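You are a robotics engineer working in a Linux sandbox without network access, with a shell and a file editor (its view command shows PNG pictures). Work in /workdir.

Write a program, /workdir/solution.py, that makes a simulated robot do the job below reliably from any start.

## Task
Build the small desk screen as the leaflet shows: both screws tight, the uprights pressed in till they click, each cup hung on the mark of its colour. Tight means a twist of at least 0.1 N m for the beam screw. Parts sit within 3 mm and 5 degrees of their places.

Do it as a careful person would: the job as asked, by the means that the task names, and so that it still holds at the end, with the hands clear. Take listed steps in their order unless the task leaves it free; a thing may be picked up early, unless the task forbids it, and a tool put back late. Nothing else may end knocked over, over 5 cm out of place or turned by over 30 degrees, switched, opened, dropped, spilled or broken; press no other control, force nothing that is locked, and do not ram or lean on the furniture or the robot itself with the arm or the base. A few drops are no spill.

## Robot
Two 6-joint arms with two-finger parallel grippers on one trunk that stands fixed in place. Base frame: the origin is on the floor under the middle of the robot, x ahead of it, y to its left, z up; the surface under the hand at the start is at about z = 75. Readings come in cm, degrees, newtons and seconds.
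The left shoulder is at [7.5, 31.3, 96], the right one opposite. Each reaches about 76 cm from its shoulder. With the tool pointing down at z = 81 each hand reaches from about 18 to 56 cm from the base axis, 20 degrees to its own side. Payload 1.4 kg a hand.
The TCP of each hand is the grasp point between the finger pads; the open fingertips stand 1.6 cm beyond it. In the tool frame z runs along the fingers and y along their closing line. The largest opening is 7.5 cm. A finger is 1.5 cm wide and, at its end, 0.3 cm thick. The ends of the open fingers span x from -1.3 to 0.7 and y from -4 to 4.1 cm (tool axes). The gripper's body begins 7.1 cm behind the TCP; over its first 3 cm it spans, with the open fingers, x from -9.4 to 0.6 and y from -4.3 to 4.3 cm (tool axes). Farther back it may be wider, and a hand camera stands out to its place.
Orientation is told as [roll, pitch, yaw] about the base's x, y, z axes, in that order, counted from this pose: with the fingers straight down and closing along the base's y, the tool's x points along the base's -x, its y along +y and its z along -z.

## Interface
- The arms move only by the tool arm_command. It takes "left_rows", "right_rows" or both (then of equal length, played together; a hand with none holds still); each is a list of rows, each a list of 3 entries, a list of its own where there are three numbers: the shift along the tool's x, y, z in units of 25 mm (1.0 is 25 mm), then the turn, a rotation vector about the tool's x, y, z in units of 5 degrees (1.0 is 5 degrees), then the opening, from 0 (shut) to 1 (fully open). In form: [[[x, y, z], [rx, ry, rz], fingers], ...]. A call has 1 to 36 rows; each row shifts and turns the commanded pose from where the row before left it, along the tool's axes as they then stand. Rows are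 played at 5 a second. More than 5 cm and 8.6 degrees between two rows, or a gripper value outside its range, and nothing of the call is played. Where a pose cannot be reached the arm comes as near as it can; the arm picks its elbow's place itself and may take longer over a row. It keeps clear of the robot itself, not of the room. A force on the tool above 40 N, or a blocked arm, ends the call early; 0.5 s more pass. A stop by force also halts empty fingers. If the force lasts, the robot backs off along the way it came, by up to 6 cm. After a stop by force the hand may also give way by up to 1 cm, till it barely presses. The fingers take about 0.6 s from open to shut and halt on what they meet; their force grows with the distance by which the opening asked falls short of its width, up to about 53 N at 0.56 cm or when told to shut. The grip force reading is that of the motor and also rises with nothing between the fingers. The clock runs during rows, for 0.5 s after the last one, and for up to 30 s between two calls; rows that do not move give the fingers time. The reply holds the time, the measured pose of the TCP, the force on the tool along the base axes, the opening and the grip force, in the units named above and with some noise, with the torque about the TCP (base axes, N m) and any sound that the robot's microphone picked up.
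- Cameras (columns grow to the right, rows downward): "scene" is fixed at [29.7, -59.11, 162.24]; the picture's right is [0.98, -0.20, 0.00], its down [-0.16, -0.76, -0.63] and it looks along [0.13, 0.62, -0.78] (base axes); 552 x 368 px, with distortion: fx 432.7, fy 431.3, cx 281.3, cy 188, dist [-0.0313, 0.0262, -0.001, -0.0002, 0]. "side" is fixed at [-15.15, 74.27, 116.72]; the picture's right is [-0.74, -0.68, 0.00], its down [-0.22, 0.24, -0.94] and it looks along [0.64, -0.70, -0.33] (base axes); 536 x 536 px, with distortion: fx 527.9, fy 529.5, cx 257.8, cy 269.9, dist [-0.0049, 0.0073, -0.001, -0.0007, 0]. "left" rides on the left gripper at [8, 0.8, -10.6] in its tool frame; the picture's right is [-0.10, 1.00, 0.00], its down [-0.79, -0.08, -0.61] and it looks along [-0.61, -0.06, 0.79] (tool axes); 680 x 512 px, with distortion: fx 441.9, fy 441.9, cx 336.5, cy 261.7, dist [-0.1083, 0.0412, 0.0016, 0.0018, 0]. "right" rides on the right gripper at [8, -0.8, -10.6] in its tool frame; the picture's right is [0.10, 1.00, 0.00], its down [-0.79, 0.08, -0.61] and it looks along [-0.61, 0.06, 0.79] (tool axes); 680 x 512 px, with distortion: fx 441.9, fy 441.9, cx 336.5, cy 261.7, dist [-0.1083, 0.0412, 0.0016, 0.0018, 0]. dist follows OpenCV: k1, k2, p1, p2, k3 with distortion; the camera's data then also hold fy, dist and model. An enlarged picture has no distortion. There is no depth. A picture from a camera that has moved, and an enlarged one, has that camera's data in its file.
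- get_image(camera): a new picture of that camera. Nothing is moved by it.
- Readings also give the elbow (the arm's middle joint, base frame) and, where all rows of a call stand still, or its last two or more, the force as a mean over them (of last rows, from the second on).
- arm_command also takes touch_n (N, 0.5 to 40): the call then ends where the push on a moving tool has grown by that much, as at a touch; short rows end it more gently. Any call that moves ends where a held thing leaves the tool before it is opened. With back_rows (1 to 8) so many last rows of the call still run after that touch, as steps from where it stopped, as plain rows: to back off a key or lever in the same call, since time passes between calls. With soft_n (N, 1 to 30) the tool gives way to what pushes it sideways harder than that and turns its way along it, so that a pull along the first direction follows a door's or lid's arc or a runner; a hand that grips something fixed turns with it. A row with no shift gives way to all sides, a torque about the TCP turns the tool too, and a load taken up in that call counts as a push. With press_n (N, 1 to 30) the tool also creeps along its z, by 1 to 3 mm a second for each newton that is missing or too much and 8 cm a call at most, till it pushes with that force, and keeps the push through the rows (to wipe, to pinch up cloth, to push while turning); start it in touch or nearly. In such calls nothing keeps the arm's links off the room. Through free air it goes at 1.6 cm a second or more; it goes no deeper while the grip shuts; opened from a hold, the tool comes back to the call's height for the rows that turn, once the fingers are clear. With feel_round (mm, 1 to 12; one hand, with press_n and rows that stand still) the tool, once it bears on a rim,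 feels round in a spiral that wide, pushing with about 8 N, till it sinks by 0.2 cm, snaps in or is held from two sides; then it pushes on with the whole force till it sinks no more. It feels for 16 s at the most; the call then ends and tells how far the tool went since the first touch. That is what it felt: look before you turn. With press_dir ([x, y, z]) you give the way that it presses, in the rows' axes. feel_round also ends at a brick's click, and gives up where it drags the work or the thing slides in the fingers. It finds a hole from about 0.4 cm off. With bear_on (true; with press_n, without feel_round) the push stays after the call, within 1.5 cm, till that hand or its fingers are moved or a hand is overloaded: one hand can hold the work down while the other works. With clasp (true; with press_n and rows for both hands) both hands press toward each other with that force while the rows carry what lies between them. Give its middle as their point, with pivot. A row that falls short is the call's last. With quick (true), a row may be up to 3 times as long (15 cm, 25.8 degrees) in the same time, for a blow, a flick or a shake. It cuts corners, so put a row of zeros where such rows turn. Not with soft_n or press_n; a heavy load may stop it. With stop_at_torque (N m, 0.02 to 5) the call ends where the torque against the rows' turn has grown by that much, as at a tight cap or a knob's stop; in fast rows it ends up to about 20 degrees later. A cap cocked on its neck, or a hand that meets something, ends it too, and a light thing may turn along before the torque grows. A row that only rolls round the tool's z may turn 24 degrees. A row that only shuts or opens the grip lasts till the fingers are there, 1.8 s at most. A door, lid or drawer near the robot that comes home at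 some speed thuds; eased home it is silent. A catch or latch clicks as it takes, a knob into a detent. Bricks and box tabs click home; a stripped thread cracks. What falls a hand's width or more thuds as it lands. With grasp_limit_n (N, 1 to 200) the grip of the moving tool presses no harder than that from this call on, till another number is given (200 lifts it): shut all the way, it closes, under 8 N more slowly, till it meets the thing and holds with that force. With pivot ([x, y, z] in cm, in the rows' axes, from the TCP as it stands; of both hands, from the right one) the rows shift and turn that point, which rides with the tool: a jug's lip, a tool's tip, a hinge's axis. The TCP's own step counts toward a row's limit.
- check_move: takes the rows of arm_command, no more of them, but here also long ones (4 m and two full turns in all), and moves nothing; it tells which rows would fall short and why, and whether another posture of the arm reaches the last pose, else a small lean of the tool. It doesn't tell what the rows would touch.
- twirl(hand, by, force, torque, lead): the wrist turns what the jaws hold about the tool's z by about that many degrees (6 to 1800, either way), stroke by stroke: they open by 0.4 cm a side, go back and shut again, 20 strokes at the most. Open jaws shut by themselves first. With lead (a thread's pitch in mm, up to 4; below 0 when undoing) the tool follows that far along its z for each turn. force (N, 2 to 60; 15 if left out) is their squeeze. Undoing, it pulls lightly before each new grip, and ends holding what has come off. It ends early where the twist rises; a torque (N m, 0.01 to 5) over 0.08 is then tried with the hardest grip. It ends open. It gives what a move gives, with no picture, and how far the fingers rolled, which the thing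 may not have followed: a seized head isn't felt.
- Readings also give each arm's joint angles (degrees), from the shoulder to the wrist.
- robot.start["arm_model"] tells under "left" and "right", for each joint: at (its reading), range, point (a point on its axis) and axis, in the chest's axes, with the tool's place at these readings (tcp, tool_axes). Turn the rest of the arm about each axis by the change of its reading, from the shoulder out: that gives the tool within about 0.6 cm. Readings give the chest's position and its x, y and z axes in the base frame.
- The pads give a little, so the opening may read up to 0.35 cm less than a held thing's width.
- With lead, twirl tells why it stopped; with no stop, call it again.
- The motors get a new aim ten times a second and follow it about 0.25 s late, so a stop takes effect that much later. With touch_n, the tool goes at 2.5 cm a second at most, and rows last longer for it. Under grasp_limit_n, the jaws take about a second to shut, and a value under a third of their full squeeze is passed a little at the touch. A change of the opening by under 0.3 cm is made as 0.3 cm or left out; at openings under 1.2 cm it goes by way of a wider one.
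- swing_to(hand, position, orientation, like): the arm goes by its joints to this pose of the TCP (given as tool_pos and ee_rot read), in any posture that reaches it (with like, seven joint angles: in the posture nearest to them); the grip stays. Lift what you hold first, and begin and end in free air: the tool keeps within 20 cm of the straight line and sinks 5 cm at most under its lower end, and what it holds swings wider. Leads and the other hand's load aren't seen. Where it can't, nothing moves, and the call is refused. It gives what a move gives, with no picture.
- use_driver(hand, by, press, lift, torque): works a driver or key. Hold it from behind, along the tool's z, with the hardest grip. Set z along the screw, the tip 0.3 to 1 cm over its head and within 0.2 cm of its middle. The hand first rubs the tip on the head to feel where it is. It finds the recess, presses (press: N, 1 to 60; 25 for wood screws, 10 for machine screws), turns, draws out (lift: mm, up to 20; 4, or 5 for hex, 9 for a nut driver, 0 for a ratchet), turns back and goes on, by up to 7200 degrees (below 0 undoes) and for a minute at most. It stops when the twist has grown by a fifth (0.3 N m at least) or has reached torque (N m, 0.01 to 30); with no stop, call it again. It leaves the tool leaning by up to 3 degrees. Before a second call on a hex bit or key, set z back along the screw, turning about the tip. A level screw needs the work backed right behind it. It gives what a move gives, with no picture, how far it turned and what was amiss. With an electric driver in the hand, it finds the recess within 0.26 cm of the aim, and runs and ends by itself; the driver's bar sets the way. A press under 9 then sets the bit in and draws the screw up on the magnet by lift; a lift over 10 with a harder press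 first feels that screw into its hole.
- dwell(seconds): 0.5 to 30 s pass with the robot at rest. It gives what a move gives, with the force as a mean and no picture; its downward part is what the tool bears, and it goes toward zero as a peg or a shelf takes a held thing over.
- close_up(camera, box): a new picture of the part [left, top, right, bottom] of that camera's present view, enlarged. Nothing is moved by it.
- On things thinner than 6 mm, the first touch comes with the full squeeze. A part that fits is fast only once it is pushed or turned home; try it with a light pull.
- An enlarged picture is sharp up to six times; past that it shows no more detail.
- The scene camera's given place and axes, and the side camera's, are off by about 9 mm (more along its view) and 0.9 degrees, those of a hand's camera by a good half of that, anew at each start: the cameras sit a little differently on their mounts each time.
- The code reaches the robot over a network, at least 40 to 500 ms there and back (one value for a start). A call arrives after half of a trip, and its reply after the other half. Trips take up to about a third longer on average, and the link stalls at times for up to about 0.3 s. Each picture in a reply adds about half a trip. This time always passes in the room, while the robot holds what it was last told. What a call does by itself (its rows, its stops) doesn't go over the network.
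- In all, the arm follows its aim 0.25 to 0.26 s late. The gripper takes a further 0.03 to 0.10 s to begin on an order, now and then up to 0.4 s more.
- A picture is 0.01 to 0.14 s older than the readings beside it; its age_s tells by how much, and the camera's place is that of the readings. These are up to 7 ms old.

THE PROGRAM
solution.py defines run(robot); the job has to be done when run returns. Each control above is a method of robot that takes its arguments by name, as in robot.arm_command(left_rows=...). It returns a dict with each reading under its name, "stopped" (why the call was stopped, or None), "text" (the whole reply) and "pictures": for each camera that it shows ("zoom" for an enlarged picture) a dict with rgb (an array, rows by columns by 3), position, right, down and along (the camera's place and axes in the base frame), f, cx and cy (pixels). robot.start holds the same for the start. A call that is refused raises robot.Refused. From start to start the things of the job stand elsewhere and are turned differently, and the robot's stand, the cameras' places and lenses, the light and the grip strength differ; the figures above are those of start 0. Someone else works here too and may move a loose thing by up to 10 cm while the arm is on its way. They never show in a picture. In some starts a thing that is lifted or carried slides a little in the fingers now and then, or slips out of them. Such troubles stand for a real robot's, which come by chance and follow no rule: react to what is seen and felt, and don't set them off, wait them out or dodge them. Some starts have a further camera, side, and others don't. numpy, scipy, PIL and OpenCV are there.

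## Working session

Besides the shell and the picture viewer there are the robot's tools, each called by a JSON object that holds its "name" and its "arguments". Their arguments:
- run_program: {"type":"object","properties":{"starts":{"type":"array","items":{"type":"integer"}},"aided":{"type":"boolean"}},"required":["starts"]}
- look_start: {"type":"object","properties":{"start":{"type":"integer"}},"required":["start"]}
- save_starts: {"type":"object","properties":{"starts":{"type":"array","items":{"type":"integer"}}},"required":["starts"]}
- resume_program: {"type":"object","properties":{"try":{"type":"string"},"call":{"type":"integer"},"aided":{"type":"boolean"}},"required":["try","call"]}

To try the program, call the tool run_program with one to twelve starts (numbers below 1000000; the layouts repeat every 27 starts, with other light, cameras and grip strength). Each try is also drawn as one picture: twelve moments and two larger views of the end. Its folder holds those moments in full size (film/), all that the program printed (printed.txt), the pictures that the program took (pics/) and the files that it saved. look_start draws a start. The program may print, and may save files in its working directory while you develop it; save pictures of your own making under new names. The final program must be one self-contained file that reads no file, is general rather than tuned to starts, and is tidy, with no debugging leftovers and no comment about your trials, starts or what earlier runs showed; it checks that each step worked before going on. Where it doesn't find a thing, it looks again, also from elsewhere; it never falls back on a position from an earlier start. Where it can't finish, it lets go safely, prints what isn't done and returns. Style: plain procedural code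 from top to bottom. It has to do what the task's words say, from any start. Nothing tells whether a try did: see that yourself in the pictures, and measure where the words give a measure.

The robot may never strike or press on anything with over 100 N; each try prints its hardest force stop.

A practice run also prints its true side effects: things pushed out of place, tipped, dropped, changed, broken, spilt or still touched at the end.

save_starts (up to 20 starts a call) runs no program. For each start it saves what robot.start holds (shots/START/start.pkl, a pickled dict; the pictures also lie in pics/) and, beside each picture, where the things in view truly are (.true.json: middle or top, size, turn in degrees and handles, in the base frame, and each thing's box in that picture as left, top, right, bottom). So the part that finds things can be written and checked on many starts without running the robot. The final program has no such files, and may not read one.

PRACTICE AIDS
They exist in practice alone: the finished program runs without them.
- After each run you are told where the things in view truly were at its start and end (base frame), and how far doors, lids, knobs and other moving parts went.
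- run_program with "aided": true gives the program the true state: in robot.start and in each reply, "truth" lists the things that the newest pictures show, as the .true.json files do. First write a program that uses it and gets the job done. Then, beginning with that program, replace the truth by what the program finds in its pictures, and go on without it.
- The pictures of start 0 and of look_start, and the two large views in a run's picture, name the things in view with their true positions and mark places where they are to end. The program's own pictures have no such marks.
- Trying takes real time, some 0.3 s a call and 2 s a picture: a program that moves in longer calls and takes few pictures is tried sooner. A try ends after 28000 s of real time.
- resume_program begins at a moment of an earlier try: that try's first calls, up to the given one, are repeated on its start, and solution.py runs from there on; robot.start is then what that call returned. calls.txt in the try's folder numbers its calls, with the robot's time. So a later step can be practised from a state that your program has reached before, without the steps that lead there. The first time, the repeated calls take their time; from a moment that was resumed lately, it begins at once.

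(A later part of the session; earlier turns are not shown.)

```bash
cd /workdir/dev; cat parts.py; cat mk.py; cat e1.py; cat devlib.py; cat mont.py
```

```text
from kin import *
# ---------------------------------------------------------------- the parts of the kit
# Each part has its origin in the middle of the face that it rests on; long parts lie along x.
# The screen's front is on the foot's -y side, and a cup's hook points along the cup's +y.

STUD, POST, MARK = 10.0, 17.2, 10.5
CUPS = {"pen": (2.3, 3.35, 8.9), "clip": (2.5, 3.35, 5.4), "note": (2.9, 3.15, 6.9)}
HOOK = 2.67


def foot_shape():
    mark = [(-1.36, -2.64, 0.8), (1.36, -2.64, 0.8), (0, -4.6, 0.8)]
    edges = [rounded_rim((-17, 17), (-5.04, 5.04), 1.57, 0.8, Z, 0.2), rounded_rim((-17, 17), (-5.04, 5.04), 1.57, 0, -Z, 0.2, 0.3)]
    edges += [line(mark[i], mark[i - 1]) for i in range(3)]
    for x in (-STUD, STUD):
        edges += [rod(x, 0, 0.6, 0.8, 4.7, 0.5), ring((x, 0, 4.8), 0.6, radius=0.1), ring((x, 0, 4.8), 0.25, hole=True)]
    patches = [patch("dark", (-16, -4, 0.8), (16, 4, 0.8)), patch("yellow", (-0.3, -3.7, 0.8), (0.3, -3.0, 0.8), 0.2)]
    return shape([box((-17, -5, 0), (17, 5, 0.8))] + [drum(x, 0, 0.6, 0, 4.8) for x in (-STUD, STUD)], edges, patches)


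def spacer_shape():
    edges = [ring((0, 0, 3), 2.6), ring((0, 0, 0), 2.6, -Z, radius=0.2, weight=0.5), rod(0, 0, 2.6, 0, 3)]
    return shape([drum(0, 0, 2.6, 0, 3)], edges, [patch("white", (-1.7, -1.7, 3), (1.7, 1.7, 3))], 0)


def beam_shape():
    low, high = (-19, -2, 0), (19, 2, 2.4)
    holes = [ring((s * x, 0, 2.4), size, hole=True) for s in (-1, 1) for x, size in ((POST, 0.705), (STUD, 0.32))]
    return shape([box(low, high)], [block_edges(low, high, 0.025, 0.4)] + holes, [patch("grey", (-16, -1.5, 2.4), (16, 1.5, 2.4))], 180)


def screw_shape():
    edges = [ring((0, 0, 0.4), 0.55, radius=0.12), ring((0, 0, 0), 0.55, -Z), rod(0, 0, 0.55, 0, 0.3), rod(0, 0, 0.29, -2, 0)]
    return shape([drum(0, 0, 0.55, 0, 0.4), drum(0, 0, 0.29, -2, 0)], edges, [patch("grey", (-0.3, -0.3, 0.4), (0.3, 0.3, 0.4))], 0)


def upright_shape():
    flanges = [((-1.4, -1.025, 0), (1.4, -0.655, 14)), ((-1.4, 0.655, 0), (1.4, 1.025, 14))]
    solids = [box(*flange) for flange in flanges] + [box((-0.45, -0.7, 0), (0.45, 0.7, 14)), box((-1.4, -1, 0), (1.4, 1, 0.8)),
                                                      drum(0, 0, 0.4, 14, 15.1), drum(0, 0, 0.67, -2, 0)]
    edges = [block_edges(*flange, 0.02) for flange in flanges]
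    edges += [rod(0, 0, 0.405, 14.1, 14.95), ring((0, 0, 15.1), 0.405, radius=0.2), rod(0, 0, 0.675, -2, 0)]
    return shape(solids, edges, [patch("dark", (-0.5, 0, 1), (0.5, 0, 13))], 180)


def slat_shape(colour):
    low, high = (-16.68, -0.6, 0), (16.68, 0.6, 4.4)
    return shape([box(low, high)], [block_edges(low, high, 0.11, 0.6)], [patch(colour, (-16, -0.2, 4.4), (16, 0.2, 4.4))], 180)


def rail_shape():
    low, high = (-19, -1.1, 0), (19, 1.1, 1.4)
    edges = [block_edges(low, high, 0.0, 0.4)] + [ring((x, 0, 1.4), 0.466, hole=True) for x in (-POST, POST)]
    edges += [line((x + side, -1.1, 1.4), (x + side, 1.1, 1.4)) for x in (-MARK, 0, MARK) for side in (-2.2, 2.2)]
    patches = [patch(colour, (x - 1.7, -0.7, 1.4), (x + 1.7, 0.7, 1.4)) for colour, x in (("blue", -MARK), ("yellow", 0), ("red", MARK))]
    return shape([box(low, high)], edges, patches)


def cup_shape(name, colour):
    half, length, top = CUPS[name]
    back, rim = length - HOOK, top - 0.4
    plate, lip = ((-1.5, back - 0.25, top - 0.25), (1.5, length, top)), ((-1.5, length - 0.25, top - 2), (1.5, length, top))
    edges = [rounded_rim((-half, half), (-length, back), 0.57, rim, Z, 0.05),
             rounded_rim((0.3 - half, half - 0.3), (0.3 - length, back - 0.3), 0.4, rim, Z, 0.05, 0.5, True),
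             rounded_rim((-half, half), (-length, back), 0.57, 0, -Z, 0.37, 0.4)]
    edges += [line((s * half, y, 0), (s * half, y, rim), s * X, out, 0.57) for s in (-1, 1) for y, out in ((-length, -Y), (back, Y))]
    for low, high in (plate, lip):
        rows = block_edges(low, high, 0.02)
        seam = (abs(rows[:, 1] - length + 0.25) < 0.05) & (rows[:, 2] > top - 0.1) & (abs(rows[:, 3]) > 0.9)
        edges.append(rows[~seam])
    solids = [box((0.17 - half, 0.17 - length, 0), (half - 0.17, back - 0.17, rim)), box(*plate), box(*lip)]
    return shape(solids, edges, [patch(colour, (0.8 - half, 0.8 - length, 1), (half - 0.8, back - 0.8, rim)),
                                 patch(colour, (-1, back, top), (1, length - 0.4, top), 0.5)])


def block_shape():
    low, high = (-9.26, -4.02, 0), (9.26, 4.02, 2.2)
    return shape([box(low, high)], [block_edges(low, high, 0.05, 0.4)], [patch("wood", (1.5, -3.5, 2.2), (8.5, 3.5, 2.2))], 180)


SHAPES = {"foot": foot_shape(), "beam": beam_shape(), "rail": rail_shape(), "block": block_shape(),
          "pen": cup_shape("pen", "blue"), "clip": cup_shape("clip", "yellow"), "note": cup_shape("note", "red"),
          "teal slat": slat_shape("teal"), "brown slat": slat_shape("brown"), "beige slat": slat_shape("beige"),
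          "upright 1": upright_shape(), "upright 2": upright_shape(), "spacer 1": spacer_shape(), "spacer 2": spacer_shape(),
          "screw 1": screw_shape(), "screw 2": screw_shape()}
import sys,re
out=''
for f in sys.argv[1:]:
    s=open(f if f.endswith('.py') else f+'.py').read()
    s=re.sub(r'(?m)^from \w+ import \*\n','',s)
    out+=('\n\n' if out else '')+s
open('/workdir/solution.py','w').write(out)
import pickle
LOG=[];CMD={};NOW={}
def rpy(R):
    M=R@DOWN; return np.degrees([np.arctan2(M[2,1],M[2,2]),-np.arcsin(M[2,0]),np.arctan2(M[1,0],M[0,0])])
def readq(r,h):
    a=r[h+'_ee_rot']; T=pose(turn(Z,a[2])@turn(Y,a[1])@turn(X,a[0])@DOWN,r[h+'_tool_pos'])
    s=SIDE[h]; q=r[h+'_joint angles']; q=np.array([-s*q[0],q[1],q[3],q[4],s*(q[5]-90),s*q[6]])
    F=link_frames(h,q); J=np.array([carry_over(inverse(F[-1])@f)[:,3+a] for f,a in zip(F,AXES)]).T
    W=1/np.array([.012]*3+[.05]*3)**2
    return q+np.linalg.solve(J.T@(J*W[:,None])+np.eye(6)/0.04**2,J.T@(W*gap(F[-1],T)))
def run(robot):
    def go(paths,tag):
        rows={}
        for h in HANDS:
            rr=[]
            for q in paths[h]:
                d=gap(link_frames(h,CMD[h])[-1],link_frames(h,q)[-1]); CMD[h]=q
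                rr.append([(d[:3]/2.5).tolist(),(d[3:]/5).tolist(),1])
            rows[h+'_rows']=rr
        r=robot.arm_command(**rows)
        for h in HANDS: NOW[h]=readq(r,h)
        LOG.append((tag,dict(CMD),dict(NOW),r['time']))
    E=np.array([0.4,1.1,0.9,0.7,0.6,0.6]); mid=np.array([0,-0.15,-0.15,0,0,0]); rng=np.random.default_rng(0)
    Q={}
    for h,T in(('left',pose(turn(Z,20)@turn(Y,-25)@DOWN,(38,8,96))),('right',pose(turn(Z,70)@DOWN,(44,-30,90)))):
        robot.swing_to(hand=h,position=T[:3,3].tolist(),orientation=rpy(T[:3,:3]).tolist()); Q[h]=CMD[h]=joints_for(h,T)[0]
    go({h:[Q[h]] for h in HANDS},('init',))
    for rep in range(2):
      for A in(1.0,1.2,1.4,1.6,1.8,2.1,2.5):
        for s in(1,-1):
            sg=s*(np.array([1,1,1,1,1,1]) if rep==0 else np.array([1,1,-1,1,-1,1]))
            for k in range(2):
                go({h:[NOW[h]+mid+sg*A*E,NOW[h]+mid] for h in HANDS},('pulse',A,sg))
    for n in(2,5):
      for sg in(np.array([1,1,1,1,1,1]),np.array([-1,1,-1,-1,1,1])):
        for k in range(6):
            go({h:list(np.linspace(CMD[h],Q[h]-sg*(1.5+E),3)[1:])+list(np.linspace(Q[h]-sg*(1.5+E),Q[h]+sg*E,n+1)[1:]) for h in HANDS},('appr',n,sg))
            go({h:[NOW[h]+mid]*3 for h in HANDS},('relax',n,sg))
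    for k in range(8):
        pickle.dump((Q,LOG),open('log.pkl','wb')); d=rng.normal(size=6)*0.3
        go({h:[Q[h]+d+mid+(-1)**i*E*a*[1,1,-1,1,1,1] for i,a in enumerate(np.linspace(1.9,0.7,12))]+[Q[h]+d+mid] for h in HANDS},('dither',d))
    pickle.dump((Q,LOG),open('log.pkl','wb'))
from see import *
import pickle,glob,json,os
from scipy.spatial.transform import Rotation as Rot
np.set_printoptions(precision=2,suppress=True,linewidth=170)
KIND={'screen foot':('foot',2.4),'round spacer':('spacer',1.5),'short beam':('beam',1.2),'felt slat':('slat',2.2),'top rail':('rail',0.7),'grooved upright':('upright',7.0),'beam screw':('screw',-0.8),'fittings block':('block',1.1),'pen cup':('pen',4.4),'clip cup':('clip',2.7),'note cup':('note',3.4)}
def cam_pose(p): return pose(np.c_[p['right'],p['down'],p['along']],p['position'])
def ortho(T):
    u,_,v=np.linalg.svd(T[:3,:3]); return pose(u@v,T[:3,3])
def truth_of(start):
    seen={}
    for f in glob.glob(f'/workdir/shots/{start}/pics/*.true.json'):
        for t in json.load(open(f))['things']: seen[(t['name'],tuple(t['centre']))]=t
    return [seen[k] for k in sorted(seen)]
def truth_poses(things):
    out=[]
    for t in things:
        if t['name'] in KIND:
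            k,dz=KIND[t['name']]; c=t['centre']; out.append([k,flat_pose(c[0],c[1],t['yaw'],c[2]-dz)])
    return out
def draw(view,items,solids_of=None,gain=1.6,scale=1):
    im=(255*(np.clip(view['rgb'],0,255)/255)**(1/gain)).astype(np.uint8)[...,::-1]
    im=cv2.resize(im,None,fx=scale,fy=scale,interpolation=cv2.INTER_CUBIC)
    for i,(o,T) in enumerate(items):
        sol=[(T2,)+s for j,(o2,T2) in enumerate(items) if j!=i for s in o2['solids']]
        e=visible_edges(view,o,T,sol)
        if len(e['local'])==0: continue
        at,n,_,_=edge_pixels(view,e,T)
        off,there,_=find_edges(view,at,n,2)
        for p,ok in zip((at+0.5)*scale-0.5,there&(abs(off)<1.2)):
            cv2.circle(im,(int(p[0]*8),int(p[1]*8)),7,(0,255,0) if ok else (0,0,255),-1,cv2.LINE_AA,3)
    return im
def run_dir(n,st=None): return glob.glob(f'/workdir/runs/{n:03d}_start{"*" if st is None else st}')[0]
def picfiles(run): return sorted([f for f in glob.glob(f'{run}/pics/*.png') if '/000_' not in f],key=lambda f:int(f.split('/')[-1].split('_')[0]))
def run_log(n,st=None):
    run=run_dir(n,st)
    L=pickle.load(open(run+'/log.pkl','rb'))
    if 'rgb' not in L[0]['pic']:
        for e,f in zip(L,picfiles(run)): e['pic']['rgb']=cv2.imread(f)[...,::-1].copy()
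    return L
def cam_mount(h):
    s=SIDE[h]
    al=unit(np.array([-0.6093,-0.0598*s,0.7907])); ri=unit(np.array([-0.0976*s,0.9952,0])); ri=unit(ri-al*(ri@al))
    return pose(np.c_[ri,np.cross(al,ri),al],[7.955,0.782*s,-10.63])
FINGERS=pickle.load(open('/workdir/dev/fing.pkl','rb'))
def finger_mask(view,h,op,mount):
    V=FINGERS[0]; s=SIDE[h]; m=np.zeros(view['rgb'].shape[:2],np.uint8); Ti=inverse(mount)
    def px(p,sg):
        q=np.array(p)*[1,sg*s,1]+[0,sg*s*op/2,0]; q=np.vstack([np.linspace(q[i],q[i+1],6) for i in range(len(q)-1)])
        return project(view,apply(Ti,q))
    for o,i,sg in(('Ao','Ai',-1),('Bo','Bi',1)):
        cv2.fillPoly(m,[px(np.vstack([V[o],[[0.6,2.6,-7.2],[-9,0.3,-7.2]],V[i][::-1]]),sg).astype(np.int32)],1)
    cv2.fillPoly(m,[px([[0.7,-9,-6.3],[0.7,6,-6.3],[0.7,6,-9],[0.7,-9,-9],[0.7,-9,-6.3]],1).astype(np.int32)],1)
    k=int(0.12*view['f'][0]/13)+2
    view['free']=cv2.dilate(m,np.ones((2*k+1,2*k+1),np.uint8))==0
def merged(items):
    E=[];sol=[]
    for o,T in items:
        e=o['edges'].copy(); e[:,:3]=apply(T,e[:,:3])
        for a in(3,6,9): e[:,a:a+3]=e[:,a:a+3]@T[:3,:3].T
        E.append(e); sol+=[(T,)+s for s in o['solids']]
    return dict(solids=[],edges=np.vstack(E)),sol
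import sys,cv2,numpy as np,glob
def mont(files,cols,w,out='/tmp/g.png',gain=1.0):
    ims=[]
    for f in files:
        im=cv2.imread(f) if isinstance(f,str) else f
        h=int(w*512/680); im=cv2.resize(im,(w,h),interpolation=cv2.INTER_AREA if im.shape[1]>w else cv2.INTER_CUBIC)
        if gain!=1: im=(255*(im/255.)**(1/gain)).astype(np.uint8)
        if isinstance(f,str): cv2.putText(im,f.split('/')[-1][:-4],(3,14),0,0.45,(0,255,255),1)
        ims.append(im)
    while len(ims)%cols: ims.append(np.zeros_like(ims[0]))
    cv2.imwrite(out,np.vstack([np.hstack(ims[i:i+cols]) for i in range(0,len(ims),cols)]))
def picfiles(n):
    run=glob.glob(f'/workdir/runs/{int(n):03d}_*')[0]
    return sorted([f for f in glob.glob(f'{run}/pics/*.png') if '/000_' not in f],key=lambda f:int(f.split('/')[-1].split('_')[0]))
if __name__=='__main__':
    import os
    if os.path.exists('/tmp/g.png'): os.remove('/tmp/g.png')
    fs=picfiles(sys.argv[1])
    cols,w=int(sys.argv[2]),int(sys.argv[3])
    ids=[]
    for a in sys.argv[4].split(','):
        if '-' in a: x,y=a.split('-'); ids+=range(int(x),int(y)+1)
        else: ids.append(int(a))
    mont([fs[i] for i in ids],cols,w,gain=float(sys.argv[5]) if len(sys.argv)>5 else 1)
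```

View /workdir/start0/pics/000_scene.png

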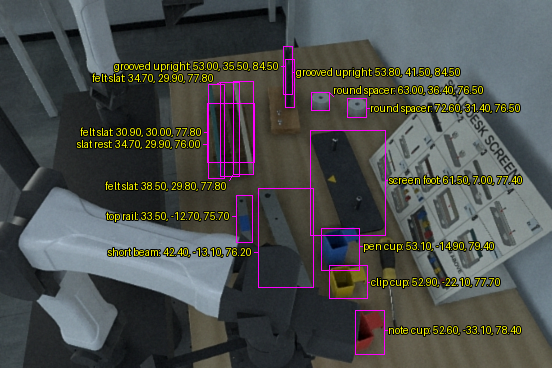

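View /workdir/start0/pics/000_side.png

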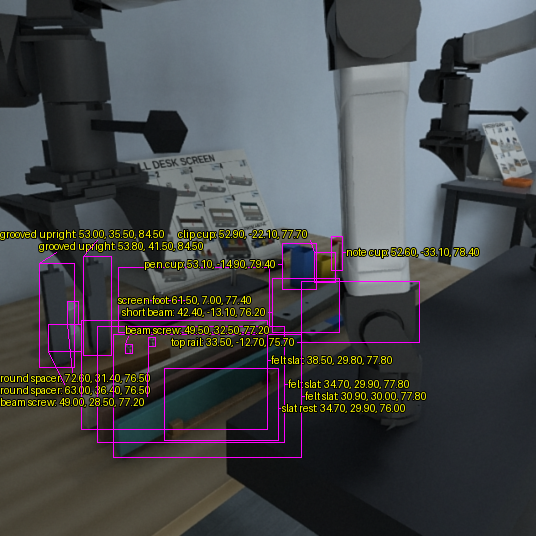

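```bash
cd /workdir; ls; ls runs; ls runs/009_start0 runs/009_start0/pics; ls shots shots/0 shots/0/pics; cat shots/0/pics/000_scene.true.json | head -c 5000; nproc; free -g; cat dev/ba2.py
```

```text
dev
pics
runs
shots
solution.py
start0
002_start7
003_start0
004_start4
005_start4
006_start4
007_start6
008_start4
009_start0
009_start1
009_start2
009_start8
010_start0
010_start1
011_start2
012_start2
runs/009_start0:
calls.txt
film
film.png
log.pkl
pics
printed.txt
solution.py

runs/009_start0/pics:
000_left.json
000_left.png
000_right.json
000_right.png
000_scene.json
000_scene.png
000_side.json
000_side.png
004_left.json
004_left.png
005_right.json
005_right.png
008_left.json
008_left.png
009_right.json
009_right.png
011_left.json
011_left.png
012_right.json
012_right.png
015_left.json
015_left.png
019_left.json
019_left.png
023_left.json
023_left.png
026_left.json
026_left.png
030_left.json
030_left.png
032_left.json
032_left.png
035_left.json
035_left.png
038_left.json
038_left.png
042_left.json
042_left.png
045_left.json
045_left.png
048_left.json
048_left.png
052_left.json
052_left.png
054_left.json
054_left.png
057_left.json
057_left.png
060_left.json
060_left.png
064_left.json
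064_left.png
067_left.json
067_left.png
071_left.json
071_left.png
074_left.json
074_left.png
077_left.json
077_left.png
079_left.json
079_left.png
083_left.json
083_left.png
087_right.json
087_right.png
091_right.json
091_right.png
094_right.json
094_right.png
098_right.json
098_right.png
101_right.json
101_right.png
104_right.json
104_right.png
106_right.json
106_right.png
110_right.json
110_right.png
113_right.json
113_right.png
117_right.json
117_right.png
120_right.json
120_right.png
124_right.json
124_right.png
126_right.json
126_right.png
129_right.json
129_right.png
132_right.json
132_right.png
135_right.json
135_right.png
139_right.json
139_right.png
142_right.json
142_right.png
146_right.json
146_right.png
148_right.json
148_right.png
150_right.json
150_right.png
154_right.json
154_right.png
shots:
0
1
10
11
12
13
14
15
16
17
18
19
2
3
4
5
6
7
8
9

shots/0:
pics
start.pkl

shots/0/pics:
000_left.json
000_left.png
000_left.true.json
000_right.json
000_right.png
000_right.true.json
000_scene.json
000_scene.png
000_scene.true.json
000_side.json
000_side.png
000_side.true.json
{"time_s": 0.0, "things": [{"name": "screen foot", "centre": [61.5, 7.0, 77.4], "size": [34.0, 10.0, 4.8], "yaw": -90.0, "tilt": 0, "foot_top_z": [75.0, 79.8], "box": [310, 130, 385, 235]}, {"name": "round spacer", "centre": [72.6, 31.4, 76.5], "size": [5.2, 5.2, 3.0], "yaw": -164.0, "tilt": 0, "foot_top_z": [75.0, 78.0], "box": [347, 98, 366, 117]}, {"name": "round spacer", "centre": [63.0, 36.4, 76.5], "size": [5.2, 5.2, 3.0], "yaw": -167.0, "tilt": 0, "foot_top_z": [75.0, 78.0], "box": [311, 92, 329, 110]}, {"name": "short beam", "centre": [42.4, -13.1, 76.2], "size": [38.0, 4.0, 2.4], "yaw": -84.0, "tilt": 0, "foot_top_z": [75.0, 77.4], "box": [258, 188, 313, 287]}, {"name": "felt slat",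 "centre": [34.7, 29.9, 77.8], "size": [33.4, 1.2, 4.4], "yaw": -92.0, "tilt": 0, "foot_top_z": [75.6, 80.0], "box": [220, 82, 239, 176]}, {"name": "felt slat", "centre": [38.5, 29.8, 77.8], "size": [33.4, 1.2, 4.4], "yaw": -92.0, "tilt": 0, "foot_top_z": [75.6, 80.0], "box": [233, 81, 253, 174]}, {"name": "felt slat", "centre": [30.9, 30.0, 77.8], "size": [33.4, 1.2, 4.4], "yaw": -92.0, "tilt": 0, "foot_top_z": [75.6, 80.0], "box": [208, 84, 224, 178]}, {"name": "top rail", "centre": [33.5, -12.7, 75.7], "size": [38.0, 2.2, 1.4], "yaw": -92.0, "tilt": 0, "foot_top_z": [75.0, 76.4], "box": [236, 195, 252, 242]}, {"name": "pen cup", "centre": [53.1, -14.9, 79.4], "size": [4.6, 6.7, 8.9], "yaw": -84.0, "tilt": 0, "foot_top_z": [75.0, 83.9], "box": [321, 228, 359, 270]}, {"name": "clip cup", "centre": [52.9, -22.1, 77.7], "size": [5.0, 6.7, 5.4], "yaw": -92.0, "tilt": 0, "foot_top_z": [75.0, 80.4], "box": [329, 265, 367, 298]}, {"name": "note cup", "centre": [52.6, -33.1, 78.4], "size": [5.8, 6.3, 6.9], "yaw": -83.0, "tilt": 0, "foot_top_z": [75.0, 81.9], "box": [355, 310, 384, 354]}, {"name": "beam screw", "centre": [49.5, 32.5, 77.2], "size": [1.1, 1.1, 2.4], "yaw": 172.0, "tilt": 0, "foot_top_z": [76.0, 78.4]}, {"name": "grooved upright", "centre": [53.8, 41.5, 84.5], "size": [2.8, 2.1, 17.1], "yaw": -98.0, "tilt": 0, "foot_top_z": [76.0, 93.1], "box": [283, 46, 292, 94]}, {"name": "beam screw", "centre": [49.0, 28.5, 77.2], "size": [1.1, 1.1, 2.4], "yaw": 172.0, "tilt": 0, "foot_top_z": [76.0, 78.4]}, {"name": "grooved upright", "centre": [53.0, 35.5, 84.5], "size": [2.8, 2.1, 17.1], "yaw": -98.0, "tilt": 0, "foot_top_z": [76.0, 93.1], "box": [285, 59, 294, 107]}, {"name": "slat rest", "centre": [34.7, 29.9, 76.0], "size": [20.0, 11.0, 2.0], "yaw": -92.0, "tilt": 0, "foot_top_z":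 [75.0, 77.0], "box": [207, 103, 254, 162]}]}2
               total        used        free      shared  buff/cache   available
Mem:               3           0           3           0           0           3
Swap:              0           0           0
from devlib import *
import parts0,sys,mont
P=dict(parts0.P)
if os.path.exists('P.json'): P.update(json.load(open('P.json')))
names=[k for k in P if k not in('ur','ht','lipt','railr','headr','shank')]
sets=[(5,4),(4,4),(9,0),(9,1),(9,2),(9,8)]
D=[pickle.load(open(f'ba_{n}_{st}.pkl','rb')) for n,st in sets]
for d in D:
    d['W0']=[[k,T.copy()] for k,T in truth_poses(truth_of([s for s,x in zip(sets,D) if x is d][0][1])) if k!='block']
    u=[T for k,T in d['W0'] if k=='upright']; sc=[T for k,T in d['W0'] if k=='screw']; c=(u[0][:3,3]+u[1][:3,3])/2+u[0][:3,:3]@[3.65,-1.5,0]
    d['W0'].append(['block',flat_pose(c[0],c[1],yaw_of(u[0]))])
    if d is D[0]: d['W'][-1][1]=d['W'][-1][1]@shift(-0.25)
    for v in d['views']:
        v['dark']=0.25*v['rgb'].mean()+2
        if 'share' in v: v['rel']=inverse(d['views'][v['share']]['C0'])@v['C0']
def local_of(rows,eye):
    sight=unit(eye-rows[:,:3]); across=np.cross(rows[:,3:6],sight)
    first,second=(rows[:,6:9]*sight).sum(1),(rows[:,9:12]*sight).sum(1)
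    corner=unit(rows[:,6:9]+rows[:,9:12]); rim=~rows[:,6:9].any(1)|(np.minimum(first,second)<0)
    out=unit(across)*np.where((across*corner).sum(1)<0,-1,1)[:,None]
    return rows[:,:3]+rows[:,12:13]*np.where(rim[:,None],out,corner)
for it,reach in enumerate([4,3,3,2,2]):
    S=parts0.build(P); dS={}
    for n in names:
        for eps in(1e-5,-1e-5):
            S2=parts0.build({**P,n:P[n]+eps})
            if all(S2[k]['edges'].shape==S[k]['edges'].shape for k in S): break
        for k in S:
            if S2[k]['edges'].shape==S[k]['edges'].shape and abs(S2[k]['edges']-S[k]['edges']).max()>0: dS.setdefault(k,[]).append((names.index(n),S2[k]['edges'],eps))
    NP=len(names); HH=np.eye(NP)/0.2**2; bb=np.array([(parts0.P[n]-P[n])/0.2**2 for n in names])*0; back=[]; res=[]
    for d in D:
        W=d['W']; V=d['views']; N=NP+3*len(W)+6*len(V); H=np.zeros((N,N)); b=np.zeros(N)
        for j,v in enumerate(V):
            cj=v.get('share',j); C=V[cj]['C']; Cv=C@v['rel'] if 'share' in v else C
            vv=dict(v,smooth=v['smooth'].astype(np.float32))
            sol=[[(inverse(Cv)@T,)+s for s in S[k]['solids']] for k,T in W]
            for i,(k,T) in enumerate(W):
                Tc=inverse(Cv)@T
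                if Tc[2,3]<-15: continue
                e=visible_edges(vv,S[k],Tc,[s for ii,ss in enumerate(sol) if ii!=i for s in ss])
                if len(e['local'])<4: continue
                at,nn,sl,dep=edge_pixels(vv,e,Tc); z=v['f'][0]/442
                off,there,sharp=find_edges(vv,at,nn,int(reach*min(2,z**0.5)))
                r6=np.einsum('nik,nk->ni',sl,nn); scale=v['f'][0]/dep; err=np.hypot(0.35,0.012*scale)
                w=e['weight']*there*sharp/(1+(off/np.maximum(0.4*reach,2*err))**2)**2/err**2*np.minimum(0.25,5/scale/1.5)
                cols=[NP+3*i,NP+3*i+1,NP+3*i+2]+list(range(NP+3*len(W)+6*cj,NP+3*len(W)+6*cj+6))
                J=[r6[:,[0,1,5]],-r6@carry_over(inverse(T)@C)]
                eye=inverse(Tc)[:3,3]; l0=local_of(S[k]['edges'][e['index']],eye)
                for ni,E2,eps in dS.get(k,[]):
                    cols.append(ni); J.append((((local_of(E2[e['index']],eye)-l0)/eps)*r6[:,:3]).sum(1)[:,None])
                J=np.hstack(J); H[np.ix_(cols,cols)]+=J.T@(J*w[:,None]); b[cols]+=J.T@(off*w); res+=list((off/err)[there])
        for i,(k,T) in enumerate(W):
            sl=slice(NP+3*i,NP+3*i+3); I=np.diag(1/np.array([0.035,0.035,0.3] if k!='block' else [1,1,0.3])**2); H[sl,sl]+=I; b[sl]+=I@gap(T,d['W0'][i][1])[[0,1,5]]
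        H[NP+3*len(W):,NP+3*len(W):]+=np.eye(6*len(V))*1.0
        Hi=np.linalg.inv(H[NP:,NP:]); HH+=H[:NP,:NP]-H[:NP,NP:]@Hi@H[NP:,:NP]; bb+=b[:NP]-H[:NP,NP:]@Hi@b[NP:]; back.append((Hi,H[NP:,:NP],b[NP:]))
    dp=np.linalg.solve(HH,bb)
    for n,x in zip(names,dp): P[n]+=float(x)
    for d,(Hi,Hx,b) in zip(D,back):
        x=Hi@(b-Hx@dp); W=d['W']
        for i in range(len(W)): W[i][1]=W[i][1]@nudge(np.array([x[3*i],x[3*i+1],0,0,0,x[3*i+2]]))
        for j,v in enumerate(d['views']):
            if 'share' not in v: o=3*len(W)+6*j; v['C']=v['C']@nudge(x[o:o+6]); v['cov']=Hi[o:o+6,o:o+6]
    print(it,np.median(np.abs(res)),flush=True)
sd=np.sqrt(np.diag(np.linalg.inv(HH)))
for n,s in zip(names,sd): print(f'{n}={P[n]:.3f}({parts0.P[n]},{s:.3f})',end='  ')
json.dump(P,open('P.json','w'))
for (n,st),d in zip(sets,D): pickle.dump(d,open(f'ba_{n}_{st}.pkl','wb'))

for d in D:
    B=d['W'][-1][1]; print(); print([(k,gap(B,T)[[0,1,5]].round(2).tolist()) for k,T in d['W'] if k in('screw','upright')])
```

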